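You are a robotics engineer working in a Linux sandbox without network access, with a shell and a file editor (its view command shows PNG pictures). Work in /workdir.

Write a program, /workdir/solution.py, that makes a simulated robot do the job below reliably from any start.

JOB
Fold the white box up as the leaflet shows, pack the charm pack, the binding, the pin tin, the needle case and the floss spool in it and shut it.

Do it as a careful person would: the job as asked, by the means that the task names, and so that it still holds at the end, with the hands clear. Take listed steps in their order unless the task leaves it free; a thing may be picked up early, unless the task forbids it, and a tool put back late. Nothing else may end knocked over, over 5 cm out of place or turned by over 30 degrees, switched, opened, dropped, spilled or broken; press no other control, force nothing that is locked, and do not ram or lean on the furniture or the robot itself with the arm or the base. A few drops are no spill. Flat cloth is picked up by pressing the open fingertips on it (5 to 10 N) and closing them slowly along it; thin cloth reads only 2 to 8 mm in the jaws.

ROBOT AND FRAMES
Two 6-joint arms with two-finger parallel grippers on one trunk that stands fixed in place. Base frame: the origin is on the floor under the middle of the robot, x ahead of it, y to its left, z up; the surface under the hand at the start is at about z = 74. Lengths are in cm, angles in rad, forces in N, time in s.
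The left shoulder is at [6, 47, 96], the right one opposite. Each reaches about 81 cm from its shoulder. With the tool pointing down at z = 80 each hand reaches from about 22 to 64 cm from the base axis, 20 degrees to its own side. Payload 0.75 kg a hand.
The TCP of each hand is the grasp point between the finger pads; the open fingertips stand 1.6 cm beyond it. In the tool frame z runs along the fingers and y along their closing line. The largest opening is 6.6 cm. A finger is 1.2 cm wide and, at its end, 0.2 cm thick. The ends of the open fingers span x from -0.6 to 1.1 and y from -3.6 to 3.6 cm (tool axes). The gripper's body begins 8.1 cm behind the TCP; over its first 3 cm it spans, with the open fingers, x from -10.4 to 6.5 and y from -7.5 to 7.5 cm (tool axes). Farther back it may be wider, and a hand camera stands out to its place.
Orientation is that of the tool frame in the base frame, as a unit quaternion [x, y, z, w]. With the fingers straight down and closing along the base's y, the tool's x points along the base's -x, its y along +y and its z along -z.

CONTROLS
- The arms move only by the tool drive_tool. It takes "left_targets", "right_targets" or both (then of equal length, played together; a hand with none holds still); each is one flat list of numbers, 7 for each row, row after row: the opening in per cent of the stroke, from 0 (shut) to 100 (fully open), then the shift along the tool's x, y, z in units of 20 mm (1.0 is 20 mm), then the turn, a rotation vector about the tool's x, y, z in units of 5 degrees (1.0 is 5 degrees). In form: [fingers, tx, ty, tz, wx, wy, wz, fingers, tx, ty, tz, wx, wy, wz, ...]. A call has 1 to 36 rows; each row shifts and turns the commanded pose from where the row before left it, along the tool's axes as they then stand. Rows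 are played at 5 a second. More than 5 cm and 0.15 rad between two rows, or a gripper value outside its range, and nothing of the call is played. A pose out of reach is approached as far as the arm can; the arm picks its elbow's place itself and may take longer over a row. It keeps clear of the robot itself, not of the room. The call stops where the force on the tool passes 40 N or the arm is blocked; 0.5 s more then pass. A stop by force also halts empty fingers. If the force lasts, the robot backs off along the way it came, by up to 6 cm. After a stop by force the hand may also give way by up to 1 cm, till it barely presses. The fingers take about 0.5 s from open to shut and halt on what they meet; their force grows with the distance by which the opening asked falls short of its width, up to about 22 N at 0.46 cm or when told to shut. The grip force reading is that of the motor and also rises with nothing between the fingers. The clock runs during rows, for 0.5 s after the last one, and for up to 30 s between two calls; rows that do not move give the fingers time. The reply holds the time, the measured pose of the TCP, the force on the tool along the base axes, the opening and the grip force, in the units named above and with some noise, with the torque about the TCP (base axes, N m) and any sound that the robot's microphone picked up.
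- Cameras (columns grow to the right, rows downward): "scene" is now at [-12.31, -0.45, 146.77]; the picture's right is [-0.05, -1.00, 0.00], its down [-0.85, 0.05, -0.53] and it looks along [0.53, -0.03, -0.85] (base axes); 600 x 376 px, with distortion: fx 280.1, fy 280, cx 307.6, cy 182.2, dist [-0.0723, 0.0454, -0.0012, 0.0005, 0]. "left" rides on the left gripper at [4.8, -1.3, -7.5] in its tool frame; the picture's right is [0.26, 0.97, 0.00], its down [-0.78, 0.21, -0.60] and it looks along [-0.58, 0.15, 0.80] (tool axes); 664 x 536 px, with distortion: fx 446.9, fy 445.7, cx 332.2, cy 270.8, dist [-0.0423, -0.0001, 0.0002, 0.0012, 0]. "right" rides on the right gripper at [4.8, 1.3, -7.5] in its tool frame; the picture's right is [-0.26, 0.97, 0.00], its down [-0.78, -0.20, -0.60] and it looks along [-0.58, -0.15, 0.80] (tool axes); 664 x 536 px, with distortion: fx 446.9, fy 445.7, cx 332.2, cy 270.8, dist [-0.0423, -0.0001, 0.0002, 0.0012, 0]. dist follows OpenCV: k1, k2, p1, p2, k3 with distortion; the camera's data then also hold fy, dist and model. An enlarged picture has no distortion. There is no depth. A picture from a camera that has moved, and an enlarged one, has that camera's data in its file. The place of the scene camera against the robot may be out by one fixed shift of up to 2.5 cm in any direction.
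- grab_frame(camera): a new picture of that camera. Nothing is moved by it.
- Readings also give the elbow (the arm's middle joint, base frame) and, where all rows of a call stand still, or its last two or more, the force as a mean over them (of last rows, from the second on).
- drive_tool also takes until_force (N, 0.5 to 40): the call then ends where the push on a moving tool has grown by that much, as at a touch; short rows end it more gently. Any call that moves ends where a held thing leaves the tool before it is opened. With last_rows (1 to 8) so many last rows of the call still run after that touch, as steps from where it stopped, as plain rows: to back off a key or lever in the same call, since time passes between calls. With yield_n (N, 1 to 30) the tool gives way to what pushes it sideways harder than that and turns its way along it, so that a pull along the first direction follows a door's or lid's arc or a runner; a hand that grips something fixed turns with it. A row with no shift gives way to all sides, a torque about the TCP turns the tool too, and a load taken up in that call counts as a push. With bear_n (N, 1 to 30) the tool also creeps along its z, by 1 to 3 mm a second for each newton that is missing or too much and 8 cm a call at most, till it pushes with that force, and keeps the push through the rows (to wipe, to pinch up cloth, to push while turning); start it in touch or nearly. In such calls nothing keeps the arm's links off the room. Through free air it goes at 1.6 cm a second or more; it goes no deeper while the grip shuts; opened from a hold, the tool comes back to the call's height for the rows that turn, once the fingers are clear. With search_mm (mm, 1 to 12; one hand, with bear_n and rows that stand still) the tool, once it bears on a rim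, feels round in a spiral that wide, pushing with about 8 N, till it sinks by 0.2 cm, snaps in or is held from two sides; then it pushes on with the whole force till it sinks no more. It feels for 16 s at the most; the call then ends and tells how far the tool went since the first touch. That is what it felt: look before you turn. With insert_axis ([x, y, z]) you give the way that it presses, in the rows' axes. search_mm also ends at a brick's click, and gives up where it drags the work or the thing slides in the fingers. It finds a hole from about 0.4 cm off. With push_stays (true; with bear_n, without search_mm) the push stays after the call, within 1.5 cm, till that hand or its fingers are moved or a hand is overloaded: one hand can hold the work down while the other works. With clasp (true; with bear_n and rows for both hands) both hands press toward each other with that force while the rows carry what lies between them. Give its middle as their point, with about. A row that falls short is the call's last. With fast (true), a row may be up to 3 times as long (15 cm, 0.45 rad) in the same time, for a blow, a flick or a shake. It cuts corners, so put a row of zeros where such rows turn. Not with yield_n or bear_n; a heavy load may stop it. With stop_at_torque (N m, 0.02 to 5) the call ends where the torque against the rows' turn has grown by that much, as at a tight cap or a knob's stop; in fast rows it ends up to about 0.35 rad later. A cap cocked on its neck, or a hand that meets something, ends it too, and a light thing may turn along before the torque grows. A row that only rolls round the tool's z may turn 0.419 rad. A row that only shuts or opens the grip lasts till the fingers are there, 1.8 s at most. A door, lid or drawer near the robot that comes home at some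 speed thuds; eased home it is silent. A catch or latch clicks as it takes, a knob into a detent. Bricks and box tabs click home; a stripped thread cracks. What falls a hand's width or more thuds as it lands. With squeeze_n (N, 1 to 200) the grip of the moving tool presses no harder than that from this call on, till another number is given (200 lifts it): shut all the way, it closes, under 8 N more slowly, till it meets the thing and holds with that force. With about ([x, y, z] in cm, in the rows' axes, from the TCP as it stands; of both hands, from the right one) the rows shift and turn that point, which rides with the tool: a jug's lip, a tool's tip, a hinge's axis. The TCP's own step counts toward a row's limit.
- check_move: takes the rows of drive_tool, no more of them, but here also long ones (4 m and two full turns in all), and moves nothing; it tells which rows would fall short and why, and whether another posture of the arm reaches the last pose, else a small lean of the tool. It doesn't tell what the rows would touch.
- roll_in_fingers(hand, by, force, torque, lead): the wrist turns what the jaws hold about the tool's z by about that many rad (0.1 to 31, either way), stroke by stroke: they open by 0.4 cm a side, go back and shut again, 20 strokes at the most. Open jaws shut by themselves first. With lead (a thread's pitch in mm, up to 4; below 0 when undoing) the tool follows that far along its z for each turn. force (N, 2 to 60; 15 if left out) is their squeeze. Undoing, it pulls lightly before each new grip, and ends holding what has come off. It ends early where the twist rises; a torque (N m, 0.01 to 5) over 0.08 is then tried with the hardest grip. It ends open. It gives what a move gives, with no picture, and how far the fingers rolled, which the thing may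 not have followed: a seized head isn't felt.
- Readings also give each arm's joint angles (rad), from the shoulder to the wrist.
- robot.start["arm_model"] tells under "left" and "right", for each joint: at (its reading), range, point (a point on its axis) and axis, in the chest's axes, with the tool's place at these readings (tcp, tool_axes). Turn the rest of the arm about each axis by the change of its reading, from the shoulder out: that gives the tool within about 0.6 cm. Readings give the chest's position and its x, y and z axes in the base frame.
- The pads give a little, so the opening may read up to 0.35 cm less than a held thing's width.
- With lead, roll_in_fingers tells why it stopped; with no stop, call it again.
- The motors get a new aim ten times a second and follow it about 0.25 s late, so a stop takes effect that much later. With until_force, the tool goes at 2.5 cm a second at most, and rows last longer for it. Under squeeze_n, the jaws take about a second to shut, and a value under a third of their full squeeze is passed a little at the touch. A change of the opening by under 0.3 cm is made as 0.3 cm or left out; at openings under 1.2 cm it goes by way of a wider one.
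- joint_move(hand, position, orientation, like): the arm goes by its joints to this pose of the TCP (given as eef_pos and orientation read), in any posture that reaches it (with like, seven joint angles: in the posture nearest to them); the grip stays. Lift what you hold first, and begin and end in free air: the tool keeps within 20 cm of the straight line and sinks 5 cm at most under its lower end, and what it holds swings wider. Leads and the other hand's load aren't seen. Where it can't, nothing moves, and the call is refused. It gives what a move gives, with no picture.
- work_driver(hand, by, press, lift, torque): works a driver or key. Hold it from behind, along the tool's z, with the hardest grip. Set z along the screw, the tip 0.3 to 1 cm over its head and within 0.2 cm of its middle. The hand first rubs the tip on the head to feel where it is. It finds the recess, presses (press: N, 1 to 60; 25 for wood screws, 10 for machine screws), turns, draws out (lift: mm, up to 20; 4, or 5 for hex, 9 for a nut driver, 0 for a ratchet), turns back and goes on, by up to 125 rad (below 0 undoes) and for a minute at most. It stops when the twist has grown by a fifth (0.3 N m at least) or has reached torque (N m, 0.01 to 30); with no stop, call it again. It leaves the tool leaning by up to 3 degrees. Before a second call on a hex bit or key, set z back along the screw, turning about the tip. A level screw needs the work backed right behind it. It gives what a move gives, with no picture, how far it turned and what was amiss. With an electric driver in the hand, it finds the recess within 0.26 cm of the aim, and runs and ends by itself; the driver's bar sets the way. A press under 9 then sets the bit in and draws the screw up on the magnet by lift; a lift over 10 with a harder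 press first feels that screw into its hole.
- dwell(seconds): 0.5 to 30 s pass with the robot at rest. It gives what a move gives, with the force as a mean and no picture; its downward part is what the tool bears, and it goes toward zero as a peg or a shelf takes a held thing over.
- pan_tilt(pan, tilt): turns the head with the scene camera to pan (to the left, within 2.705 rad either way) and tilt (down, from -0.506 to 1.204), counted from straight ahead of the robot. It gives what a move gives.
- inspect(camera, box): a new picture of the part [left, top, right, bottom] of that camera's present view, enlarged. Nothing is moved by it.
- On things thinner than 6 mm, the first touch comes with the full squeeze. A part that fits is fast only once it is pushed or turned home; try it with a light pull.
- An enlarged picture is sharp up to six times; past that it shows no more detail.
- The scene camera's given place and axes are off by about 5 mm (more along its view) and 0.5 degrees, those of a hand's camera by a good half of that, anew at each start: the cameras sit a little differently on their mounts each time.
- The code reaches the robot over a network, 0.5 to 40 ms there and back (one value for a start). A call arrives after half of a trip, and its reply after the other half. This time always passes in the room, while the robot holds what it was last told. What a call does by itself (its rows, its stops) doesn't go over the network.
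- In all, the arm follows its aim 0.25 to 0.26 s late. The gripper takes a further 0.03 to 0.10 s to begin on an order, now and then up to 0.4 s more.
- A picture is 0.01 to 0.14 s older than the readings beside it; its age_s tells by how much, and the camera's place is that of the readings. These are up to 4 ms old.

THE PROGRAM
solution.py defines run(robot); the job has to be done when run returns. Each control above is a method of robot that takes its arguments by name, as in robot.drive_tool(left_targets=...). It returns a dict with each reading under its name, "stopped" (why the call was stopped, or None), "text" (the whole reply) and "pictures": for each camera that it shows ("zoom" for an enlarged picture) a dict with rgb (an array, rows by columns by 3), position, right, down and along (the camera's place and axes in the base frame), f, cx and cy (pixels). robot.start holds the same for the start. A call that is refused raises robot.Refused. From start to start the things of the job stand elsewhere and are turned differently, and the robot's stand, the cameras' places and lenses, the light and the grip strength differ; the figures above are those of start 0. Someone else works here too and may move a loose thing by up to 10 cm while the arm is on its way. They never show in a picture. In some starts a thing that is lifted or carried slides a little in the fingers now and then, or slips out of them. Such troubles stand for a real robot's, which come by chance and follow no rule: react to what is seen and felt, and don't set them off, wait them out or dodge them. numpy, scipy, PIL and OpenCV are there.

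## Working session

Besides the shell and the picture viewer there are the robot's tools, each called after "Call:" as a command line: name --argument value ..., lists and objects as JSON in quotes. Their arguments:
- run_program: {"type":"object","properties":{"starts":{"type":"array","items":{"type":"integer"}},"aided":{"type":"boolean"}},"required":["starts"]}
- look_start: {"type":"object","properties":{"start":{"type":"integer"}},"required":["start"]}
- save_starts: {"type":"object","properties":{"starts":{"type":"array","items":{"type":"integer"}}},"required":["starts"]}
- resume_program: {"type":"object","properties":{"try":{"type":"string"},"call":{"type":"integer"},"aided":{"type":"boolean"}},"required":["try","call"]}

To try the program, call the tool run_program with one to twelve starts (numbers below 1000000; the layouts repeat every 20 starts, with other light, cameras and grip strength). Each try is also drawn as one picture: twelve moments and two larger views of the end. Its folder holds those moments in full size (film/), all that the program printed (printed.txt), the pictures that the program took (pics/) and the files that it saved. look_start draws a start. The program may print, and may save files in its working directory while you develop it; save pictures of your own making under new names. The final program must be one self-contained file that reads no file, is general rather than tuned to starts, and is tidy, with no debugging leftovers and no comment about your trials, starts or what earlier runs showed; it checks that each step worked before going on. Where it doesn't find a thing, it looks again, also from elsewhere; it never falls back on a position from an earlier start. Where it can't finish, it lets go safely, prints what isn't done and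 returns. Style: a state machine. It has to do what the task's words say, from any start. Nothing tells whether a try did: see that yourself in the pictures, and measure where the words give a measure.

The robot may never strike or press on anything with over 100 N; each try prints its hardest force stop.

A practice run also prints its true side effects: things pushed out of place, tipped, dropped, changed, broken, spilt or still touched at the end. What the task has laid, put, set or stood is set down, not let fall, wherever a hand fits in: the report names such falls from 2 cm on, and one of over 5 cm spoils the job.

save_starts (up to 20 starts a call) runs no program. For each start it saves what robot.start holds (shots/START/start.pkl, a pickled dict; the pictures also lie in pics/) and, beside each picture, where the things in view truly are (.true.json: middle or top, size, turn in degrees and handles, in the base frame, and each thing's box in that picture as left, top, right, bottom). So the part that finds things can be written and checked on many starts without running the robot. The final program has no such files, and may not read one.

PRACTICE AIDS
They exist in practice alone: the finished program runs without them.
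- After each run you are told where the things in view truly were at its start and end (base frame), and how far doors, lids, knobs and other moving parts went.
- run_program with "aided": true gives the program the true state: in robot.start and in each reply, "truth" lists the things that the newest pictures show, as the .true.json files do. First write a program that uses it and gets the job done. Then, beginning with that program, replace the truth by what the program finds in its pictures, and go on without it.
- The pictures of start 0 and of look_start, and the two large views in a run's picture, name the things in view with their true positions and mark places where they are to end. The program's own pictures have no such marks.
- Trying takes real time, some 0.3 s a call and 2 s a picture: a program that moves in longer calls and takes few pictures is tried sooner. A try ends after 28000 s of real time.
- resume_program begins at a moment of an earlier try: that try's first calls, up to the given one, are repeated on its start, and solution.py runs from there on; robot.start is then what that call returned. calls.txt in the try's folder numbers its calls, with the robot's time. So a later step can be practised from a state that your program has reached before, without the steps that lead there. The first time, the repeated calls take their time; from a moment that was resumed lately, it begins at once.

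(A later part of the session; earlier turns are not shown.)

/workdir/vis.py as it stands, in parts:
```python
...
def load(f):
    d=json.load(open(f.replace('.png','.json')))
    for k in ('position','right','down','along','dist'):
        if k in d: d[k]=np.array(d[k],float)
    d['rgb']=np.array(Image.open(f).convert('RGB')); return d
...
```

```bash
cd /workdir && cat lib.py lib2.py t2.py vis.py solution.py t.py
```

```text
import numpy as np, pickle, json, time
from scipy.spatial.transform import Rotation as Rot, Slerp

DOWN = np.array([[-1,0,0],[0,1,0],[0,0,-1.]])
def rot(axis, deg):
    if isinstance(axis,str): axis={'x':[1,0,0],'y':[0,1,0],'z':[0,0,1]}[axis]
    a=np.array(axis,float); return Rot.from_rotvec(a/np.linalg.norm(a)*np.radians(deg)).as_matrix()
def meas(r,h):
    return np.array(r[h+'_eef_pos'],float), Rot.from_quat(r[h+'_orientation']).as_matrix()
class Bot:
    def __init__(s, robot):
        s.r = robot; s.last = robot.start; s.log=[]
        s.cmd = {h:meas(robot.start,h) for h in ('left','right')}
        s.g={h:min(100,robot.start[h+'_gripper_width']/6.6*100) for h in ('left','right')}
    def note(s,tag,r):
        s.log.append((tag,{k:v for k,v in r.items() if k not in('pictures',)},{h:s.cmd[h] for h in s.cmd}))
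        if 'left_eef_pos' in r: s.last=r
    def save(s): pickle.dump(s.log,open('log.pkl','wb'))
    def rows(s,h,way,step=3.0,turn=0.12):
        out=[]
        for w in way:
            p,R=np.array(w[0],float),w[1]
            if len(w)>2 and w[2] is not None: g1=w[2]
            else: g1=s.g[h]
            p0,R0 = s.cmd[h]
            rv = Rot.from_matrix(R0.T@R).as_rotvec()
            n = int(max(1,np.ceil(np.linalg.norm(p-p0)/step-1e-6),np.ceil(np.linalg.norm(rv)/turn-1e-6)))
            Rc=R0
            for i in range(n):
                out.append([float(x) for x in [g1]+list(Rc.T@(p-p0)/n/2)+list(np.degrees(rv/n)/5)])
                Rc = Rc@Rot.from_rotvec(rv/n).as_matrix()
            s.cmd[h]=(p,R); s.g[h]=g1
        return out
    def path(s,h,way,step=3.0,turn=0.12,tag='',quiet=False,**kw):
        rows=s.rows(h,way,step,turn)
        for i in range(0,len(rows),36):
            r = s.r.drive_tool(**{h+'_targets':sum(rows[i:i+36],[])},**kw)
            s.note(tag,r)
            if r['stopped']:
                s.cmd[h]=meas(r,h); break
        if not quiet: s.show(h,tag,r)
        return r
    def show(s,h,tag,r):
        p,R=meas(r,h)
        print(f"{tag} {h[0]} t={r['t']} cmd={np.round(s.cmd[h][0],2)} err={np.round(p-s.cmd[h][0],2)} rerr={np.round(np.degrees(Rot.from_matrix(R@s.cmd[h][1].T).as_rotvec()),1)} F={r[h+'_contact_force']} w={r[h+'_gripper_width']} {r['stopped'] or ''}")
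    def go(s,h,p,R=None,g=None,**kw):
        return s.path(h,[(p,s.cmd[h][1] if R is None else R,g)],**kw)
    def pic(s,cam,tag=''):
        r=s.r.grab_frame(camera=cam); s.note('pic '+cam+' '+tag,r); return r
    def zoom(s,cam,box,tag=''):
        r=s.r.inspect(camera=cam,box=[int(x) for x in box]); s.note('zoom '+cam+' '+tag,r); return r
    def zoom_at(s,cam,pic,P,w):
        d=np.array(P)-pic['position']; z=d@pic['along']
        x,y=d@pic['right']/z,d@pic['down']/z
        r2=x*x+y*y; k=1+pic['dist'][0]*r2+pic['dist'][1]*r2*r2
        cx,cy=pic['cx']+pic['f']*x*k,pic['cy']+pic['f']*y*k
        H,W=pic['rgb'].shape[:2]
        hw=w/2/z*pic['f']; hh=hw*H/W
        return s.zoom(cam,[max(0,cx-hw),max(0,cy-hh),min(W,cx+hw),min(H,cy+hh)])
def tool(yaw=0,tilt=0,toward=0):
    """yaw: turn about the vertical; tilt: fingers lean so that they point toward azimuth 'toward'."""
    ax=[np.sin(np.radians(toward)),-np.cos(np.radians(toward)),0]
    return rot(ax,tilt)@rot('z',yaw)@DOWN
from kin import Arm, IDX
CAL={0:{'left':[0.94,1.25,-1.42,-2.98,1.52,2.69],'right':[1.37,0.34,-0.09,-3.24,-2.11,1.01]}}
SHORT={'left side':'Ls','right side':'Rs','front wall':'Fw','wall top':'Wt','inner wall':'Iw','back wall':'Bw','left front ear':'LF','right front ear':'RF','left back ear':'LB','right back ear':'RB','lid':'Lid','lid flap':'Tk','left lid wing':'LW','right lid wing':'RW'}
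class Dev(Bot):
    """Works in true coordinates of the fingertip point (tool z + 1.6), in the frame of the box."""
    def __init__(s,robot,start=0,box=None):
        super().__init__(robot)
        am=pickle.load(open(f'/workdir/shots/{start}/start.pkl','rb'))['arm_model']
        s.arm={h:Arm(am[h]) for h in ('left','right')}
        s.dq={h:np.radians(CAL[start][h]) for h in s.arm}
        s.q={h:np.array(robot.start[h+'_joint angles'])[IDX] for h in s.arm}
        s.c,s.Rb=np.array([43.08,22.2,74.]),rot('z',-6.2)
        s.ang={}
    def tips(s,h,r=None):
        r=r or s.last; p,R=meas(r,h); q=np.array(r[h+'_joint angles'])[IDX]; A=s.arm[h]
        p0,R0=A.fk(q); p1,R1=A.fk(q+s.dq[h]); Rt=R1@R0.T@R
        return s.Rb.T@(p+p1-p0+1.6*Rt[:,2]-s.c), s.Rb.T@Rt
    def conv(s,h,p,R):
        R=s.Rb@R; p=s.c+s.Rb@np.array(p,float)-1.6*R[:,2]; A=s.arm[h]
        q,e=A.ik(p,R,np.array(s.last[h+'_joint angles'])[IDX])
        if e>0.1: print('IK miss',h,p.round(1),round(e,2))
        p0,R0=A.fk(q); p1,R1=A.fk(q-s.dq[h])
        return p+p1-p0,R1@R0.T@R
    def mv(s,h,way,tag='',step=2.0,say=True,**kw):
        if not isinstance(way,list): way=[way]
        r=s.path(h,[s.conv(h,w[0],w[1])+tuple(w[2:]) for w in way],step=step,tag=tag,quiet=True,**kw)
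        if say: s.tell(h,tag,r,way[-1][0])
        return r
    def settle(s,h,p,R,g=None,n=2,tag='',axes=(1,1,1),**kw):
        p=np.array(p,float); off=np.zeros(3)
        s.mv(h,(p,R,g),say=False,**kw)
        for i in range(n):
            e=(p-s.tips(h)[0])*axes
            if np.abs(e).max()<0.08: break
            off+=e; s.mv(h,(p+off,R,g),say=False)
        s.tell(h,tag,s.last,p); return off
    def tell(s,h,tag,r,aim=None):
        p,R=s.tips(h,r); F=s.Rb.T@np.array(r[h+'_contact_force'])
        snd=[l for l in r['text'].split('\n') if 'sound' in l or 'heard' in l]
        print(f"[{len(s.log)}] {tag} {h[0]} aim={np.round(aim,1) if aim is not None else ''} tip={np.round(p,2)} F={np.round(F).astype(int)} w={r[h+'_gripper_width']} {(r['stopped'] or '')[:60]} {snd or ''} | {s.truth(r)}")
    def truth(s,r):
        out=''
        for t in r.get('truth') or []:
            n=t['name'][10:]
            if t['name']=='white box':
                d=s.Rb.T@(np.array(t['centre'])-s.c); s.tb=t
                dy=t['yaw']-np.degrees(np.arctan2(s.Rb[1,0],s.Rb[0,0]))
                if np.abs(d-[0,0,0.1]).max()>0.15 or abs(dy)>0.7 or t['tilt']: out+=f"box{np.round(d,1)} yaw{dy:.0f} tilt{t['tilt']} "
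            elif t['name'].startswith('white box') and n in SHORT:
                s.ang[SHORT[n]]=t['now']
                if abs(t['now'])>0.5: out+=f"{SHORT[n]}={t['now']:.0f} "
        return out
    def rebox(s,r=None):
        r=r or s.last; T={t['name']:t for t in r['truth']}; t=T['white box']
        yaw=t['yaw']
        for n,k in (('front wall',180),('back wall',0),('left side',90),('right side',-90)):
            if 'white box '+n in T:
                d=np.array(T['white box '+n]['pivot'])-t['centre']
                y=np.degrees(np.arctan2(d[1],d[0]))-90-k; y=(y+180)%360-180
                yaw=0.5*(yaw+y) if abs(yaw-y)<2 else y; break
        s.c,s.Rb=np.r_[t['centre'][:2],74.],rot('z',yaw)
        print('box',s.c,round(yaw,1))
def hand_on(H,out,phi,w,d=0.0,z=0.0,flip=1):
    """Pose of the tip centre when the inner fingertip is d inside hinge point H; out = outward unit vector; phi = inward lean."""
    out=np.array(out,float); up=np.array([0,0,1.]); a=np.radians(phi)
    y=out*np.cos(a)+up*np.sin(a); zt=out*np.sin(a)-up*np.cos(a)
    p=np.array(H,float)-d*out+z*up+y*w/2
    y=y*flip
    return p,np.array([np.cross(y,zt),y,zt]).T
def still(b,h,g,n=1,tag='',say=True,**kw):
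    b.g[h]=g
    r=b.r.drive_tool(**{h+'_targets':[g,0,0,0,0,0,0]*n},**kw); b.note(tag,r)
    if say: b.tell(h,tag,r)
    return r
def raw(b,h,rows,tag='',say=True,**kw):
    r=b.r.drive_tool(**{h+'_targets':[float(x) for row in rows for x in row]},**kw); b.note(tag,r); b.g[h]=rows[-1][0]
    b.cmd[h]=meas(r,h)
    if say: b.tell(h,tag,r)
    return r
import numpy as np, pickle
from scipy.spatial.transform import Rotation as Rot
from kin import Arm, IDX
from lib import rot, meas, DOWN, tool, SHORT, CAL
np.set_printoptions(suppress=True,linewidth=200)
KJ=np.array([43,265,227,10,37,10.4])*100
UP=np.array([0,0,1.])
def rv(v): return Rot.from_rotvec(v).as_matrix()
def rl(R): return Rot.from_matrix(R).as_rotvec()
class Hand:
    """Poses are those of the point between the fingertips, in the frame of the box."""
    def __init__(s,rig,name,am,dq):
        s.rig=rig; s.n=name; s.arm=Arm(am); s.dq=np.radians(dq)
        s.cmd=meas(rig.last,name); s.g=rig.last[name+'_gripper_width']; s.off=np.zeros(6); s.aim=None
    @property
    def q(s): return np.array(s.rig.last[s.n+'_joint angles'])[IDX]
    @property
    def w(s): return s.rig.last[s.n+'_gripper_width']
    @property
    def F(s): return s.rig.Rb.T@np.array(s.rig.last[s.n+'_contact_force'])
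    def pose(s):
        b=s.rig; p,R=meas(b.last,s.n); q=s.q
        p0,R0=s.arm.fk(q); p1,R1=s.arm.fk(q+s.dq); Rt=R1@R0.T@R
        return b.Rb.T@(p+p1-p0+1.6*Rt[:,2]-b.c), b.Rb.T@Rt
    def conv(s,p,R,push=None,at=None,q=None):
        b=s.rig; p=np.array(p,float)
        at=b.c+b.Rb@(p if at is None else np.array(at,float))
        R=b.Rb@R; p=b.c+b.Rb@p-1.6*R[:,2]; A=s.arm
        q,e=A.ik(p,R,s.q if q is None else q)
        if e>0.1: print('IK miss',s.n,p.round(1),round(e,2),q.round(2))
        d=-s.dq
        if push is not None:
            f=b.Rb@np.array(push,float); d=d+A.jac(q).T@np.r_[f,np.cross(at-p,f)]/KJ
        p0,R0=A.fk(q); p1,R1=A.fk(q+d)
        p,R=p+p1-p0,R1@R0.T@R
        tip=p+1.6*R[:,2]+s.off[:3]; R=rv(s.off[3:])@R
        return tip-1.6*R[:,2],R,q
    def rows(s,way,step,turn):
        out=[]; q=None
        for w in way:
            w=tuple(w)+(None,)*(5-len(w)); p,R,q=s.conv(w[0],w[1],w[3],w[4],q)
            g0=s.g; g1=g0 if w[2] is None else w[2]; p0,R0=s.cmd; r=rl(R0.T@R)
            n=int(max(1,np.ceil(np.linalg.norm(p-p0)/step-1e-6),np.ceil(np.linalg.norm(r)/turn-1e-6)))
            for i in range(n):
                out.append(np.r_[np.clip(g1/6.6*100,0,100),(R0@rv(r*i/n)).T@(p-p0)/n/2,np.degrees(r/n)/5])
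            s.cmd=(p,R); s.g=g1; s.aim=w
        return out
    def go(s,way,tag=None,step=2.5,turn=0.12,**kw):
        if not isinstance(way,list): way=[way]
        rows=s.rows(way,step,turn)
        for i in range(0,len(rows),36):
            r=s.rig.call('drive_tool',**{s.n+'_targets':[float(x) for x in np.ravel(rows[i:i+36])]},**kw)
            if r['stopped']:
                print('   STOP',r['stopped'][:90]); s.cmd=meas(r,s.n); break
        if tag is not None: s.tell(tag)
        return r
    def err(s):
        p,R=s.pose(); return np.r_[np.array(s.aim[0])-p,rl(s.aim[1]@R.T)]
    def learn(s,mask=(1,1,1,1,1,1),gain=1.0):
        e=s.err()*mask*gain; Rb=s.rig.Rb
        s.off=np.clip(s.off+np.r_[Rb@e[:3],Rb@e[3:]],-np.r_[[1.5]*3,[.08]*3],np.r_[[1.5]*3,[.08]*3])
    def settle(s,way,tag=None,n=3,mask=(1,1,1,1,1,1),tol=0.1,**kw):
        s.go(way,**kw)
        for i in range(n):
            e=s.err()*mask
            if np.abs(e[:3]).max()<tol and np.abs(e[3:]).max()<tol/10: break
            s.learn(mask,0.8); s.go(s.aim)
        if tag is not None: s.tell(tag)
    def tell(s,tag):
        e=-s.err(); p,R=s.pose()
        print(f"[{s.rig.n}] {tag} {s.n[0]} p={np.round(p,1)} e={np.round(e[:3],2)} {np.round(np.degrees(e[3:]),1)} F={np.round(s.F).astype(int)} w={s.w} g={s.rig.last[s.n+'_finger_force']} | {s.rig.truth()}")
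class Rig:
    def __init__(s,robot,start=0,n=0):
        s.r=robot; s.last=robot.start; s.n=n; s.ang={}; s.T={}
        am=pickle.load(open(f'/workdir/shots/{start}/start.pkl','rb'))['arm_model']
        s.c,s.Rb=np.array([43.08,22.2,74.]),rot('z',-6.2)
        s.L,s.R=[Hand(s,h,am[h],CAL[start][h]) for h in ('left','right')]
        s.take(robot.start)
    def take(s,r):
        if 'left_eef_pos' in r: s.last=r
        for t in r.get('truth') or []:
            s.T[t['name']]=t
            if t['name'][10:] in SHORT: s.ang[SHORT[t['name'][10:]]]=t['now']
        for l in r['text'].split('\n'):
            if not l.startswith(('t:','left_','right_','chest','head','stops so','left joints','right joints','stopped in','truth')) and 'pictures' not in r.get('text','')[:0] and not r.get('pictures') and l.strip(): print('   TEXT',l[:160])
    def call(s,f,**kw):
        r=getattr(s.r,f)(**kw); s.n+=1; s.take(r); return r
    def pic(s,cam): return s.call('grab_frame',camera=cam)['pictures'][cam]
    def look(s,w=45,at=(0,5,3)):
        pic=s.r.start['pictures']['scene'] if 'scene' in s.r.start.get('pictures',{}) else s.pic('scene')
        d=s.c+s.Rb@np.array(at,float)-pic['position']; z=d@pic['along']
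        cx,cy=pic['cx']+pic['f']*(d@pic['right'])/z,pic['cy']+pic['f']*(d@pic['down'])/z
        hw=w/2/z*pic['f']; hh=hw*376/600
        return s.call('inspect',camera='scene',box=[int(max(0,cx-hw)),int(max(0,cy-hh)),int(cx+hw),int(cy+hh)])
    def boxpose(s):
        t=s.T['white box']; yaw=t['yaw']; ys=[]
        for a,b,k in (('left side','right side',0),('front wall','back wall',90)):
            if 'white box '+a in s.T and 'white box '+b in s.T:
                d=np.array(s.T['white box '+b]['pivot'])-s.T['white box '+a]['pivot']
                ys.append((np.degrees(np.arctan2(d[1],d[0]))-k+180)%360-180)
        if ys and abs(np.mean(ys)-yaw)<1.5: yaw=np.mean(ys)
        return np.r_[t['centre'][:2],74.],yaw
    def truth(s):
        if 'white box' not in s.T: return ''
        t=s.T['white box']; c,yaw=s.boxpose(); d=s.Rb.T@(np.array(t['centre'])-s.c); out=''
        dy=yaw-np.degrees(np.arctan2(s.Rb[1,0],s.Rb[0,0]))
        if np.abs(d-[0,0,0.1]).max()>0.15 or abs(dy)>0.7 or t['tilt']: out+=f"box{np.round(d,1)} yaw{dy:.0f} tilt{t['tilt']} "
        old=getattr(s,'old',{}); s.old=dict(s.ang)
        return out+' '.join(f'{k}={v:.0f}' for k,v in s.ang.items() if abs(v-old.get(k,0))>0.6)
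    def rebox(s):
        s.c,yaw=s.boxpose(); s.Rb=rot('z',yaw); print('box',s.c[:2],round(yaw,1),' '.join(f'{k}={v:.0f}' for k,v in s.ang.items() if abs(v)>0.5))
def straddle(tip,out,lean,w,flip):
    """Pose with the inner fingertip at 'tip', the outer one toward 'out', leaning inward by 'lean' degrees."""
    out=np.array(out,float); a=np.radians(lean)
    y=out*np.cos(a)+UP*np.sin(a); z=out*np.sin(a)-UP*np.cos(a)
    return np.array(tip,float)+y*w/2,np.array([np.cross(y*flip,z),y*flip,z]).T
from flat import *
from kin import *
import pickle
from scipy.optimize import least_squares
np.set_printoptions(precision=2,suppress=True,linewidth=150)
fits=pickle.load(open('fits4.pkl','rb'))
P0,N0,I=samples()
def campose(pic): return pic['position'],Rot.from_matrix(np.array([pic['right'],pic['down'],pic['along']]).T).as_matrix()
def setpose(pic,p,R):
    q=dict(pic); q['position']=p; q['right'],q['down'],q['along']=R.T; return q
for s in (0,3,6):
    c,Rb=boxpose(s); P=P0@Rb.T+c;N=N0@Rb.T; A=arms(s)
    for h in ('left','right'):
        D=[]
        for f,(x,n,rms,r) in fits.items():
            if f'start{s}/' in f and f.endswith(h+'.png') and n>60 and rms<0.52 and '037' not in f:
                pic=load(f); m,nn,ok=search(moved(pic,x),feature(pic['rgb']),P,N,3)
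                q=np.array(r[h+'_joint angles'])[IDX]; p=np.array(r[h+'_eef_pos']); R=Rot.from_quat(r[h+'_orientation']).as_matrix()
                pf,Rf,pts,axs=A[h].fk(q,True)
                tau=np.array([axs[i]@sum(np.cross(pp-pts[i],[0,0,-mm]) for pp,mm,k in [((pts[1]+pts[2])/2,.8,1),((pts[2]+pts[4])/2,.9,2),((pts[4]+pf)/2,.9,5)] if k>=i) for i in range(6)])/30
                D.append((pic,x,m[ok],nn[ok],P[ok],q,p,R,tau,f))
        def pred(z,d):
            pic,x,m,nn,PP,q,p,R,tau,f=d
            p0,R0=A[h].fk(q); p1,R1=A[h].fk(q+z[:6]+z[12:18]*tau)
            dR=R1@R0.T; pt=p+p1-p0; Rt=dR@R
            cp,cR=campose(pic); lp=R.T@(cp-p)+z[6:9]; lR=Rot.from_rotvec(z[9:12]).as_matrix()@R.T@cR
            return setpose(pic,pt+Rt@lp,Rt@lR),pt
        sig=np.r_[[0.04]*6,[0.25]*3,[0.005]*3,1e-5,.02,.02,.02,.02,1e-5]
        def res(z):
            return np.concatenate([((proj(pred(z,d)[0],d[4])-d[2])*d[3]).sum(1)/10 for d in D]+[z/sig])
        o=least_squares(res,np.zeros(18),x_scale=sig); z=o.x
        print(s,h,'dq',np.degrees(z[:6]),'mount',z[6:9],np.degrees(z[9:12]),'flex',np.degrees(z[13:17]))
        E=[]
        for d in D:
            pp,pt=pred(z,d); mv=moved(d[0],d[1]); a,Ra=campose(pp); b,Rb2=campose(mv)
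            e=b+Rb2@Ra.T@(pt-a)-pt; E.append(np.r_[e,np.degrees(Rot.from_matrix(Rb2@Ra.T).as_rotvec())])
        E=np.array(E); print('   rms',np.sqrt((E**2).mean(0)),'max',np.abs(E).max(0), 'px',np.sqrt(np.mean(res(z)[:-18]**2))*10)
import json, numpy as np, cv2
from PIL import Image
def load(f):
    d=json.load(open(f.replace('.png','.json')))
    for k in ('position','right','down','along','dist'):
        if k in d: d[k]=np.array(d[k],float)
    d['rgb']=np.array(Image.open(f).convert('RGB')); return d
def proj(pic,P):
    d=np.asarray(P,float)-pic['position']; z=d@pic['along']
    x,y=d@pic['right']/z,d@pic['down']/z
    if 'dist' in pic:
        k1,k2,p1,p2,k3=pic['dist']; r2=x*x+y*y; k=1+k1*r2+k2*r2*r2+k3*r2**3
        x,y=x*k+2*p1*x*y+p2*(r2+2*x*x), y*k+p1*(r2+2*y*y)+2*p2*x*y
    return np.stack([pic['cx']+pic['f']*x,pic['cy']+pic.get('fy',pic['f'])*y],-1)
import sys; sys.path.insert(0,'/workdir')
from fold import *
def run(robot):
    b=Rig(robot,resume=728); L,R=b.L,b.R; b.look(55,(0,15,0)); b.rebox()
    R.g=0
    def show(t):
        b.look(45,(0,3,5)); print(t,L.pose()[0].round(1),L.F.round(),L.w,'R',R.pose()[0].round(1),R.F.round(),'Bw',bw(b),b.truth())
    f=pick(b,L,(0,32.6,0),V)
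    p,Ql=L.pose(); Qr=R.pose()[1]
    def tuck(r=3.9,off=0):
        a,l,k=bw(b),b.ang['Lid'],b.ang['Tk']
        return lid_at(a,l,18.14,0)+r*lid_ray(a+l+k)+off*lid_ray(a+l+k-90)
    def lower(z):
        nonlocal p
        for i in range(8):
            e=tuck()[2]-z
            if e<0.3: break
            p=p-UP*min(0.25,e/5); L.go((p,Ql,6.6)); show(tuck().round(1))
    lower(6.3)
    g=tuck(2.6,0.15)
    R.fly([(R.pose()[0]-2.5*V,Qr,0),(g-1.5*V,Qr,0)]); R.settle((g-0.5*V,Qr,0))
    for i in range(12):
        g=g+0.3*V; R.go((g,Qr,0)); show(tuck().round(1))
        if tuck()[1]>-8.4: break
    print('MARK',b.n)
    for i in range(4):
        p=p-UP*0.2; g=g-0.25*UP; L.go((p,Ql,6.6)); R.go((g,Qr,0)); show(tuck().round(1))
        if tuck()[2]<4.6: break
    print('MARK',b.n)
    R.fly([(g-1.5*V,Qr,0),(g-1.5*V+5*UP,Qr,0)]); show('right off')
    q=np.array([0,-7.3,10.]); R.settle((q,Qr,0))
    for z in (7.5,6.5,5.5,5.0,4.6):
        q[2]=z; R.go((q,Qr,0),step=0.7); show(z)
    b.call('dwell',seconds=10)
    L.fly([(p+[0,0.5,0.5],Ql),(p+[0,6,6],Ql)]); show('left off')
    print('MARK',b.n)
    for z in (5.2,5.8,6.6,8,11):
        q[2]=z; R.go((q,Qr,0),step=0.7); show(z)
    b.call('dwell',seconds=20); show('later')
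from devvis import *
import time,flat,glob
np.set_printoptions(precision=2,suppress=True)
ims=[]
for s,fs in ((0,['004_start0/pics/006_zoom.png','004_start0/pics/008_left.png']),(3,['004_start3/pics/008_left.png','004_start3/pics/027_left.png'])):
  c,R=flat.boxpose(s); true=J.Box((c[0],c[1],np.degrees(np.arctan2(R[1,0],R[0,0]))))
  for f in fs:
    try: v=J.View(load('runs/'+f))
    except Exception as e: print(e); continue
    J.align_camera(true,v); print(f,J.agreement(true,v))
    k=25; uu,vv=np.meshgrid(np.arange(-14,14,1/k),np.arange(38,13,-1/k))
    px=v.project(true.outside(np.stack([uu,vv,uu*0+0.3],-1))).astype(np.float32)
    im=cv2.remap(v.rgb,px[...,0],px[...,1],cv2.INTER_CUBIC)
    for n,p in J.PANELS.items():
        for a in p.corners: cv2.circle(im,(int(round((a[0]+14)*k)),int(round((38-a[1])*k))),2,(255,0,0),-1)
    for y in range(14,38): cv2.line(im,(0,(38-y)*k),(8,(38-y)*k),(0,0,255)); 
    ims.append(im)
grid(ims,'v/m.png')
```

View /workdir/start0/pics/000_scene.png

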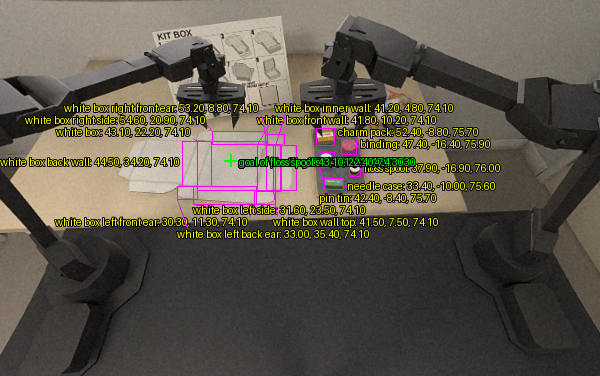

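```bash
cd /workdir && ls runs | tr '\n' ' ' && ls runs/059_start0 && head -c 1500 runs/059_start0/calls.txt && python3 -c "
import pickle
d=pickle.load(open('shots/0/start.pkl','rb'))
print({k:(v if k not in('pictures','arm_model','text') else '...') for k,v in d.items()})
print(d['text'])
print({k:{a:(b if a!='rgb' else b.shape) for a,b in v.items()} for k,v in d['pictures'].items()})
print(d['arm_model']['left'])
"; ls shots/0 shots/0/pics; head -c 2500 shots/0/pics/000_scene.true.json
```

```text
002_start0 003_start0 004_start0 004_start3 004_start6 005_start0 006_start0 007_start0 008_start0 009_start0 010_start0 011_start0 012_start0 013_start0 014_start0 015_start0 016_start0 017_start0 018_start0 019_start0 020_start0 020_start3 020_start6 021_start0 022_start0 023_start0 024_start0 025_start0 026_start0 027_start0 028_start0 029_start0 030_start0 031_start0 032_start0 033_start0 034_start0 035_start0 035_start3 036_start0 037_start0 038_start0 039_start0 040_start0 041_start0 042_start0 043_start0 044_start0 045_start0 046_start0 047_start0 048_start0 049_start0 050_start0 051_start0 052_start0 053_start0 054_start0 055_start0 056_start0 057_start0 058_start0 059_start0 calls.txt
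film
film.png
pics
printed.txt
solution.py
1 1.9 s drive_tool
2 5.2 s drive_tool
3 5.2 s inspect
4 11.6 s drive_tool
5 12.5 s drive_tool
6 13.6 s drive_tool
7 15.8 s drive_tool
8 18.7 s drive_tool
9 20.0 s drive_tool
10 21.9 s drive_tool
11 23.3 s drive_tool
12 24.0 s drive_tool
13 25.0 s drive_tool
14 26.1 s drive_tool
15 27.8 s drive_tool
16 30.6 s drive_tool
17 32.2 s drive_tool
18 34.1 s drive_tool
19 35.4 s drive_tool
20 36.1 s drive_tool
21 37.0 s drive_tool
22 38.2 s drive_tool
23 39.9 s drive_tool
24 41.5 s drive_tool
25 42.6 s drive_tool
26 43.7 s drive_tool
27 44.7 s drive_tool
28 45.4 s drive_tool
29 47.5 s drive_tool
30 48.8 s drive_tool
31 49.8 s drive_tool
32 50.7 s drive_tool
33 51.4 s drive_tool
34 52.1 s drive_tool
35 53.2 s drive_tool
36 54.9 s drive_tool
37 56.0 s drive_tool
38 57.2 s drive_tool
39 58.2 s drive_tool
40 59.5 s drive_tool
41 61.1 s drive_tool
42 73.6 s dwell
43 76.1 s drive_tool
44 77.4 s drive_tool
45 78.7 s drive_tool
46 80.0 s drive_tool
47 80.9 s drive_tool
48 82.2 s drive_tool
49 83.9 s drive_tool
50 85.0 s drive_tool
51 86.2 s drive_tool
52 87.4 s drive_tool
53 89.9 s drive_tool
54 102.4 s dwell
55 105.0 s drive_tool
56 106.3 s drive_tool
57 107.6 s drive_tool
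58 108.6 s dwell
59 108.6 s grab_frame
60 108.6 s inspect
61 115.0 s drive_tool
62 116.1 s drive_tool
63 117.6 s drive_tool
64 119.5 s drive_tool
65 121.2 s drive_tool
66 121.2 s grab_frame
67 121.3 s inspect
68 127.6 s drive_tool
69 128.6 s drive_tool
70 129.3 s drive_tool
71 130.0 s drive_tool
72 131.3 s drive_tool
73 13{'stopped': None, 'text': '...', 't': 0.0, 'left_eef_pos': [39.65, 20.13, 96.53], 'left_orientation': [0.003, 1.0, 0.007, -0.008], 'left_contact_force': [0.4, -0.8, 0.1], 'left_moment': [0.01, 0.01, 0.03], 'left_gripper_width': 6.6, 'left_finger_force': 0.0, 'left_joint angles': [0.674, 0.288, 0.0, 1.504, 0.0, 1.37, 0.668], 'left_elbow': [17.1, 38.09, 123.09], 'right_eef_pos': [27.49, -8.8, 106.27], 'right_orientation': [-0.002, 1.0, -0.009, -0.005], 'right_contact_force': [0.1, 0.2, 0.7], 'right_moment': [0.07, 0.0, 0.01], 'right_gripper_width': 6.6, 'right_finger_force': 0.1, 'right_joint angles': [1.058, 0.297, 0.0, 1.166, 0.002, 1.702, 1.052], 'right_elbow': [13.09, -34.42, 123.02], 'chest position': [0.01, 0.01, 95.99], 'chest axes': [[1.0, 0.0, 0.0], [0.0, 1.0, 0.0], [0.0, 0.0, 1.0]], 'head pan, tilt': [-0.054, 1.012], 'pictures': '...', 'arm_model': '...'}
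t: 0.0
left_eef_pos: [39.65, 20.13, 96.53]
left_orientation: [0.003, 1.0, 0.007, -0.008]
left_contact_force: [0.4, -0.8, 0.1]
left_moment: [0.01, 0.01, 0.03]
left_gripper_width: 6.6
left_finger_force: 0.0
left_joint angles: [0.674, 0.288, 0.0, 1.504, 0.0, 1.37, 0.668]
left_elbow: [17.1, 38.09, 123.09]
right_eef_pos: [27.49, -8.8, 106.27]
right_orientation: [-0.002, 1.0, -0.009, -0.005]
right_contact_force: [0.1, 0.2, 0.7]
right_moment: [0.07, 0.0, 0.01]
right_gripper_width: 6.6
right_finger_force: 0.1
right_joint angles: [1.058, 0.297, 0.0, 1.166, 0.002, 1.702, 1.052]
right_elbow: [13.09, -34.42, 123.02]
chest position: [0.01, 0.01, 95.99]
chest axes: [[1.0, 0.0, 0.0], [0.0, 1.0, 0.0], [0.0, 0.0, 1.0]]
head pan, tilt: [-0.054, 1.012]
{'scene': {'position': array([-12.31,  -0.45, 146.77]), 'right': array([-0.0543, -0.9985,  0.    ]), 'down': array([-0.8469,  0.046 , -0.5297]), 'along': array([ 0.5289, -0.0287, -0.8482]), 'f': 280.1, 'cx': 307.6, 'cy': 182.2, 'fy': 280.0, 'dist': array([-0.0723,  0.0454, -0.0012,  0.0005,  0.    ]), 'model': 'radial', 'age_s': 0.052, 'rgb': (376, 600, 3)}, 'right': {'position': array([ 22.75,  -7.38, 113.88]), 'right': array([ 0.2514,  0.9677, -0.0194]), 'down': array([ 0.7831, -0.1916,  0.5917]), 'along': array([ 0.5688, -0.164 , -0.8059]), 'f': 446.9, 'cx': 332.2, 'cy': 270.8, 'fy': 445.7, 'dist': array([-0.0423, -0.0001,  0.0002,  0.0012,  0.    ]), 'model': 'radial', 'age_s': 0.051, 'rgb': (536, 664, 3)}, 'left': {'position': array([ 34.93,  18.81, 104.03]), 'right': array([-0.2518,  0.9677,  0.018 ]), 'down': array([0.786 , 0.1936, 0.5871]), 'along': array([ 0.5646,  0.1619, -0.8093]), 'f': 446.9, 'cx': 332.2, 'cy': 270.8, 'fy': 445.7, 'dist': array([-0.0423, -0.0001,  0.0002,  0.0012,  0.    ]), 'model': 'radial', 'age_s': 0.042, 'rgb':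 (536, 664, 3)}}
{'at': [0.6737, 0.28711, 0.0, 1.505, 0.00017, 1.37078, 0.66811], 'range': [[-3.05433, 3.05433], [-1.81514, 1.22173], [0.0, 0.0], [0.03491, 3.10669], [-3.05433, 3.05433], [-1.8326, 2.19911], [-3.05433, 3.05433]], 'point': [[6.0, 47.0, -4.81], [6.0, 47.0, 0.0], [6.0, 47.0, 0.0], [17.1, 38.13, 27.08], [32.35, 25.96, 22.69], [39.98, 19.87, 20.5], [39.8, 20.01, 10.03]], 'axis': [[0.0, 0.0, -1.0], [0.6239, 0.7815, 0.0], [0.0, 0.0, 0.0], [0.6239, 0.7815, 0.0], [-0.7624, 0.6087, 0.2195], [0.6239, 0.7815, -0.0001], [0.0168, -0.0133, 0.9998]], 'slides': [False, False, False, False, False, False, False], 'tcp': [39.65, 20.14, 0.53], 'tool_axes': [[-0.9999, 0.0047, 0.0161], [0.0049, 0.9999, 0.0132], [-0.016, 0.0133, -0.9998]]}
shots/0:
pics
start.pkl

shots/0/pics:
000_left.json
000_left.png
000_left.true.json
000_right.json
000_right.png
000_right.true.json
000_scene.json
000_scene.png
000_scene.true.json
{"time_s": 0.0, "things": [{"name": "white box", "centre": [43.1, 22.2, 74.1], "size": [18.3, 19.3, 0.3], "yaw": -6.0, "tilt": 0, "foot_top_z": [74.0, 74.3], "box": [197, 141, 266, 190]}, {"name": "charm pack", "centre": [52.4, -8.8, 75.7], "size": [5.5, 5.5, 1.8], "yaw": -86.0, "tilt": 0, "foot_top_z": [74.8, 76.6], "box": [316, 128, 334, 145]}, {"name": "white box inside", "top": [43.1, 22.4, 74.3], "size": [15.6, 15.6], "yaw": -6.0}, {"name": "binding", "centre": [47.4, -16.4, 75.9], "size": [5.0, 5.0, 2.2], "yaw": -90.0, "tilt": 0, "foot_top_z": [74.8, 77.0], "box": [341, 139, 356, 154]}, {"name": "pin tin", "centre": [42.4, -8.4, 75.7], "size": [4.9, 4.9, 1.9], "yaw": -90.0, "tilt": 0, "foot_top_z": [74.8, 76.7], "box": [319, 152, 334, 167]}, {"name": "needle case", "centre": [33.4, -10.0, 75.6], "size": [5.6, 2.8, 1.7], "yaw": -96.0, "tilt": 0, "foot_top_z":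 [74.8, 76.5], "box": [324, 178, 343, 189]}, {"name": "floss spool", "centre": [37.9, -16.9, 76.0], "size": [3.2, 3.0, 2.4], "yaw": -90.0, "tilt": 0, "foot_top_z": [74.8, 77.2], "box": [349, 163, 360, 176]}, {"name": "white box left side", "centre": [31.6, 23.5, 74.1], "moves": "turns", "axis": [0.11, 0.99, 0.0], "pivot": [34.0, 23.2, 74.1], "now": 0.0, "shut_open": [90.0, 0.0], "box": [193, 186, 256, 204]}, {"name": "white box front wall", "centre": [41.8, 10.2, 74.1], "moves": "turns", "axis": [-0.99, 0.11, 0.0], "pivot": [42.0, 12.6, 74.1], "now": -0.0, "shut_open": [90.0, 0.0], "box": [257, 144, 280, 191]}, {"name": "white box wall top", "centre": [41.5, 7.5, 74.1], "moves": "turns", "axis": [-0.99, 0.11, 0.0], "pivot": [41.5, 7.8, 74.1], "now": -0.0, "shut_open": [90.0, 0.0], "box": [273, 145, 281, 190]}, {"name": "white box left front ear", "centre": [30.3, 11.3, 74.1], "handles": [[31.0, 9.0, 74.1]], "moves": "turns", "axis": [-0.99, 0.11, 0.0], "pivot": [30.5, 14.2, 74.1], "now": -0.0, "shut_open": [90.0, 0.0], "box": [254, 190, 275, 204]}, {"name": "white box back wall", "centre": [44.5, 34.2, 74.1], "moves": "turns", "axis": [0.99, -0.11, 0.0], "pivot": [44.2, 31.8, 74.1], "now": -0.0, "shut_open": [90.0, 0.0], "box": [182, 141, 211, 186]}, {"name": "white box right side", "centre": [54.6, 20.9, 74.1], "moves": "turns", "axis": [-0.11, -0.99, 0.0], "pivot": [52.2, 21.2, 74.1], "now": 0.0, "shut_open": [90.0, 0.0], "box": [212, 131, 267, 144]}, {"name": "white box inner wall", "centre": [41.2, 4.8, 74.1], "handles": [[41.0, 3.3, 74.1]], "moves": "turns", "axis": [-0.99, 0.11, 0.0], "pivot
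```

```bash
cd /workdir && for r in 036 037 038 039 040 041 042 043 044 045 046 047 048 049; do echo "=== $r"; cat runs/${r}_start0/solution.py | tail -n +3; done
```

```text
=== 036
def run(robot):
    b=Rig(robot,resume=155); L,R=b.L,b.R; b.look(); b.rebox()
    L.fly(((6,0,11),tool(90)))
    stroke(b,L,(9.15,2,0),U,1,4.8,b.ang['Rs'],165,v=1)
    if b.ang['Rs']<87: return
    print('MARK',b.n)
    Rp=tool(90,30,90)
    L.fly(((-9,-5,12),tool(-90))); R.fly(((0,-35,16),Rp))
    pin(b,R,(6,-13.6,0),Rp,14,0)
    ear(b,L,-1,-1,1,148)
    if b.ang['LF']<30: return
    L.fly(((4,4,14),tool(90)))
    unpin(b,R); pin(b,R,(-6,-13.6,0),Rp,14,0)
    ear(b,L,1,-1,-1,148)
    L.fly(((6,0,11),tool(90))); unpin(b,R); R.fly(((0,-30,14),tool(0,20,90)))
    pin(b,L,(0,6,0),tool(90,15,-90),16); b.look(); b.rebox()
    print('MARK',b.n)
    chisel(b,R,b.ang['Iw']+b.ang['Wt']); b.look()
    if b.ang['Fw']<30: return
    drag(b,L,b.Rb.T@(np.array([34,12.5,74])-b.c)); b.look()
    print('MARK',b.n)
    roll_in(b,R,b.ang['Fw'],b.ang['Wt']+b.ang['Iw']); b.look(); b.rebox()
    print('MARK',b.n)
=== 037
def run(robot):
    b=Rig(robot,resume=155); L,R=b.L,b.R; b.look(); b.rebox()
    L.fly(((6,0,11),tool(90)))
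    stroke(b,L,(9.15,2,0),U,1,4.8,b.ang['Rs'],152,v=1)
    if b.ang['Rs']<87: return
    print('MARK',b.n)
    Rp=tool(90,30,90)
    L.fly(((-9,-5,12),tool(-90))); R.fly(((0,-35,16),Rp))
    pin(b,R,(6,-13.6,0),Rp,14,0)
    ear(b,L,-1,-1,1,148)
    if b.ang['LF']<30: return
    L.fly(((4,4,14),tool(90)))
    unpin(b,R); pin(b,R,(-6,-13.6,0),Rp,14,0)
    ear(b,L,1,-1,-1,148)
    L.fly(((6,0,11),tool(90))); unpin(b,R); R.fly(((0,-30,14),tool(0,20,90)))
    pin(b,L,(0,6,0),tool(90,15,-90),16); b.look(); b.rebox()
    print('MARK',b.n)
    chisel(b,R,b.ang['Iw']+b.ang['Wt']); b.look()
    if b.ang['Fw']<30: return
    drag(b,L,b.Rb.T@(np.array([34,12.5,74])-b.c)); b.look()
    print('MARK',b.n)
    roll_in(b,R,b.ang['Fw'],b.ang['Wt']+b.ang['Iw']); b.look(); b.rebox()
    print('MARK',b.n)
=== 038
def run(robot):
    b=Rig(robot,resume=155); L,R=b.L,b.R; b.look(); b.rebox()
    L.fly(((6,0,11),tool(90)))
    stroke(b,L,(9.15,2,0),U,1,4.8,b.ang['Rs'],152,v=1,Nf=30,hold=8)
    if b.ang['Rs']<87: return
    print('MARK',b.n)
    Rp=tool(90,30,90)
    L.fly(((-9,-5,12),tool(-90))); R.fly(((0,-35,16),Rp))
    pin(b,R,(6,-13.6,0),Rp,14,0)
    ear(b,L,-1,-1,1,148)
    if b.ang['LF']<30: return
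    L.fly(((4,4,14),tool(90)))
    unpin(b,R); pin(b,R,(-6,-13.6,0),Rp,14,0)
    ear(b,L,1,-1,-1,148)
    L.fly(((6,0,11),tool(90))); unpin(b,R); R.fly(((0,-30,14),tool(0,20,90)))
    pin(b,L,(0,6,0),tool(90,15,-90),16); b.look(); b.rebox()
    print('MARK',b.n)
    chisel(b,R,b.ang['Iw']+b.ang['Wt']); b.look()
    if b.ang['Fw']<30: return
    drag(b,L,b.Rb.T@(np.array([34,12.5,74])-b.c)); b.look()
    print('MARK',b.n)
    roll_in(b,R,b.ang['Fw'],b.ang['Wt']+b.ang['Iw']); b.look(); b.rebox()
    print('MARK',b.n)
=== 039
def run(robot):
    b=Rig(robot,resume=231); L,R=b.L,b.R; b.look(); b.rebox()
    L.go((L.pose()[0],L.pose()[1],None,-8*UP),'pin')
    roll_in(b,R,b.ang['Fw'],b.ang['Wt']+b.ang['Iw']); b.look(); b.rebox()
    print('MARK',b.n)
=== 040
def run(robot):
    b=Rig(robot,resume=254); L,R=b.L,b.R; b.look(); b.rebox()
    R.fly(((0,-30,14),tool(0,20,90)))
    unpin(b,L); Rl=tool(90)
    L.fly(((0,-9.2,9),Rl,6.6)); L.settle(((0,-9.2,6.2),Rl),'over'); b.look()
    for z,N in ((5.3,0),(5.2,5),(5.1,10),(5.1,15),(5.05,20),(5.0,24)):
        r=L.go([((0,-9.2,z),Rl,6.6,-N*UP)]*4,'press'); print(r['text'][:60].replace('\n',' | '), [k for k in r if 'sound' in k or 'mic' in k])
    print(r['text'][-900:])
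    L.fly(((0,-9.2,9),Rl),'up'); L.fly(((0,15,16),Rl)); b.look(25,(0,-8,2)); b.rebox()
    print('MARK',b.n)
=== 041
def run(robot):
    b=Rig(robot,resume=245); L,R=b.L,b.R; b.rebox()
    b.look(); b.rebox()
    for n in ('white box inner wall','white box wall top','white box front wall','white box'): print(b.T.get(n))
    for i in range(8):
        r=b.call('drive_tool',right_targets=[0,0,0,0,0,0,0]*4); print(R.w,b.ang['Fw'],b.ang['Wt'],b.ang['Iw'],[k for k in r if not k.startswith(('left','right'))] if i==0 else '')
    for n in ('white box inner wall','white box wall top','white box front wall','white box'): print(b.T.get(n))
=== 042
def run(robot):
    b=Rig(robot,resume=249); L,R=b.L,b.R; b.look(); b.rebox()
    def show(t): print(t,R.w,R.F.round(),R.pose()[0].round(2),b.ang['Fw'],b.ang['Wt'],b.ang['Iw'],b.ang['LF'])
    show('0'); p,Q=R.pose()
    for l in (0,-2,-4,-6,-8):
        R.go([(p,rot('x',l)@Q,0)]*8); show(l)
    for N in (8,16,24):
        R.go([(p,rot('x',-6)@Q,0,-N*UP)]*8); show(N)
    R.go([(p,Q,0)]*3); show('back')
    R.fly([(p,Q,3)]*3); show('open')
    r=R.fly((p+7*UP,Q,3)); show('up')
    print(r['text'][-300:])
=== 043
def run(robot):
    b=Rig(robot,resume=263); L,R=b.L,b.R; b.look(); b.rebox()
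    R.fly(((-5,-9.3,12),tool(0))); R.fly(((0,-30,14),tool(0,20,90)))
    unpin(b,L)
    carry(b,L,(0,-9.3,2.5),tool(0),(34,13),-18)
    L.fly(((0,0,14),tool(0))); L.fly(((-5,20,14),tool(-90))); b.look(); b.rebox()
    Rp=tool(90,32,90); R.fly(((0,-20,16),Rp))
    pin(b,R,(0,-2,0),Rp,18,0); R.tell('pin')
    ear(b,L,-1,1,-1,148)
    L.fly(((0,20,14),tool(90)))
    ear(b,L,1,1,1,148)
    L.fly(((0,22,14),tool(90))); b.look(); b.rebox()
    print('MARK',b.n)
=== 044
def run(robot):
    b=Rig(robot,resume=283); L,R=b.L,b.R; b.look(); b.rebox()
    b.ang['RB']=-42
    ear(b,L,-1,1,1,148)
    L.fly(((0,20,14),tool(-90)))
    ear(b,L,1,1,-1,148)
    L.fly(((0,22,14),tool(90))); unpin(b,R); R.fly(((0,-30,14),tool(0,20,90))); b.look(50,(0,18,0)); b.rebox()
    print('MARK',b.n)
    for i in range(5):
        b.look(50,(0,25,0))
        stroke(b,L,(0,32.6,0),V,-1,3.9,b.ang.get('Tk',0),170,v=i<2,hold=3)
        b.look(50,(0,25,0)); b.rebox()
        print('MARK',b.n)
        if b.ang['Tk']>60: break
=== 045
def run(robot):
    b=Rig(robot,resume=309); L,R=b.L,b.R; b.look(); b.rebox()
    for i in range(6):
        b.look(50,(0,25,0))
        stroke(b,L,(0,32.6,0),V,pick(b,L,(0,32.6,0),V),3.9,b.ang.get('Tk',0),170,v=1,hold=3)
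        print('MARK',b.n)
        if b.ang['Tk']>60: break
=== 046
def run(robot):
    b=Rig(robot,resume=370); L,R=b.L,b.R; b.look(); b.rebox()
    for n,s in (('RW',1),('LW',-1)):
      for i in range(6):
        h=(8.58*s,23.5,0); f=pick(b,L,h,s*U)
        L.fly(((0,15,16),straddle(h,s*U,0,5,f)[1]))
        b.look(50,(0,25,0))
        stroke(b,L,h,s*U,f,4.07,b.ang.get(n,0),170,v=1,hold=3)
        print('MARK',b.n)
        if b.ang[n]>70: break
=== 047
def run(robot):
    b=Rig(robot,resume=470); L,R=b.L,b.R; b.look(); b.rebox()
    L.fly(((0,5,14),tool(0)))
    carry(b,L,(0,-9.3,2.5),tool(0),(35,13),-24)
    for n,s in (('LW',-1),):
      for i in range(6):
        h=(8.58*s,23.5,0); f=pick(b,L,h,s*U)
        L.fly(((0,15,16),straddle(h,s*U,0,5,f)[1]))
        b.look(50,(0,25,0))
        stroke(b,L,h,s*U,f,4.07,b.ang.get(n,0),170,v=1,hold=3)
        print('MARK',b.n)
        if b.ang[n]>70: break
    L.fly(((-20,35,25),tool(0))); b.look(55,(0,15,0)); b.rebox()
    print('MARK',b.n)
=== 048
def run(robot):
    b=Rig(robot,resume=563); L,R=b.L,b.R; b.look(55,(0,15,0)); b.rebox()
    hold_front(b,R); b.look(55,(0,15,0)); b.rebox()
    f=pick(b,L,(0,32.6,0),V)
    lift_lid(b,L,f); b.look(55,(0,15,0)); b.rebox()
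    print('MARK',b.n)
    t0=b.ang['Bw']+b.ang['Lid']
    p,Q,w=lid_pose(t0,f,0.8); L.fly((p+4*V+8*UP,Q,w)); L.fly([(p+4*V,Q,w),(p,Q,w)],'under')
    for a,c in ((t0,50),(50,90),(90,120),(120,145)):
        L.go([lid_pose(t,f) for t in np.linspace(a,c,11)[1:]],'push'); b.look(55,(0,10,8))
    print('MARK',b.n)
    let_go(b,R); R.fly(((-10,-30,14),tool(0,20,90)))
    for a,c in ((145,160),(160,168),(168,174),(174,180)):
        L.go([lid_pose(t,f) for t in np.linspace(a,c,6)[1:]],'push'); b.look(45,(0,0,5))
    p,Q,w=lid_pose(180,f); L.go([(p,Q,w,-10*UP)]*5,'press'); b.call('dwell',seconds=10)
    print('MARK',b.n)
    L.go((p+0.5*UP,Q,w),'ease'); L.fly((p+15*UP+10*V,Q,w),'off'); b.look(45,(0,0,5)); b.rebox()
=== 049
def run(robot):
    b=Rig(robot,resume=563); L,R=b.L,b.R; b.look(55,(0,15,0)); b.rebox()
    carry(b,R,(-4,-9.3,2.5),frame(V,[0.25,0,-1])@rot('z',0),(34.5,12),-17)
    hold_front(b,R,-3,10); b.look(55,(0,15,0)); b.rebox()
    f=pick(b,L,(0,32.6,0),V)
    lift_lid(b,L,f); b.look(55,(0,15,0)); b.rebox()
    print('MARK',b.n)
    t0=b.ang['Bw']+b.ang['Lid']
    p,Q,w=lid_pose(t0,f,0.8); L.fly((p+4*V+8*UP,Q,w)); L.fly([(p+4*V,Q,w),(p,Q,w)],'under')
    for a,c in ((t0,50),(50,90),(90,118)):
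        L.go([lid_pose(t,f) for t in np.linspace(a,c,11)[1:]],'push'); b.look(55,(0,10,8))
    print('MARK',b.n)
    let_go(b,R); R.fly(((-5,-30,14),tool(0,20,90))); b.look(55,(0,10,8)); L.tell('free')
    for a,c in ((118,135),(135,150),(150,160),(160,168),(168,174),(174,180)):
        r=L.go([lid_pose(t,f) for t in np.linspace(a,c,6)[1:]],'push'); b.look(45,(0,0,5))
        if r['stopped']: return
    p,Q,w=lid_pose(180,f); L.go([(p,Q,w,-10*UP)]*5,'press'); b.call('dwell',seconds=10)
    print('MARK',b.n)
    L.go((p+0.5*UP,Q,w),'ease'); L.fly((p+15*UP+10*V,Q,w),'off'); b.look(45,(0,0,5)); b.rebox()
```

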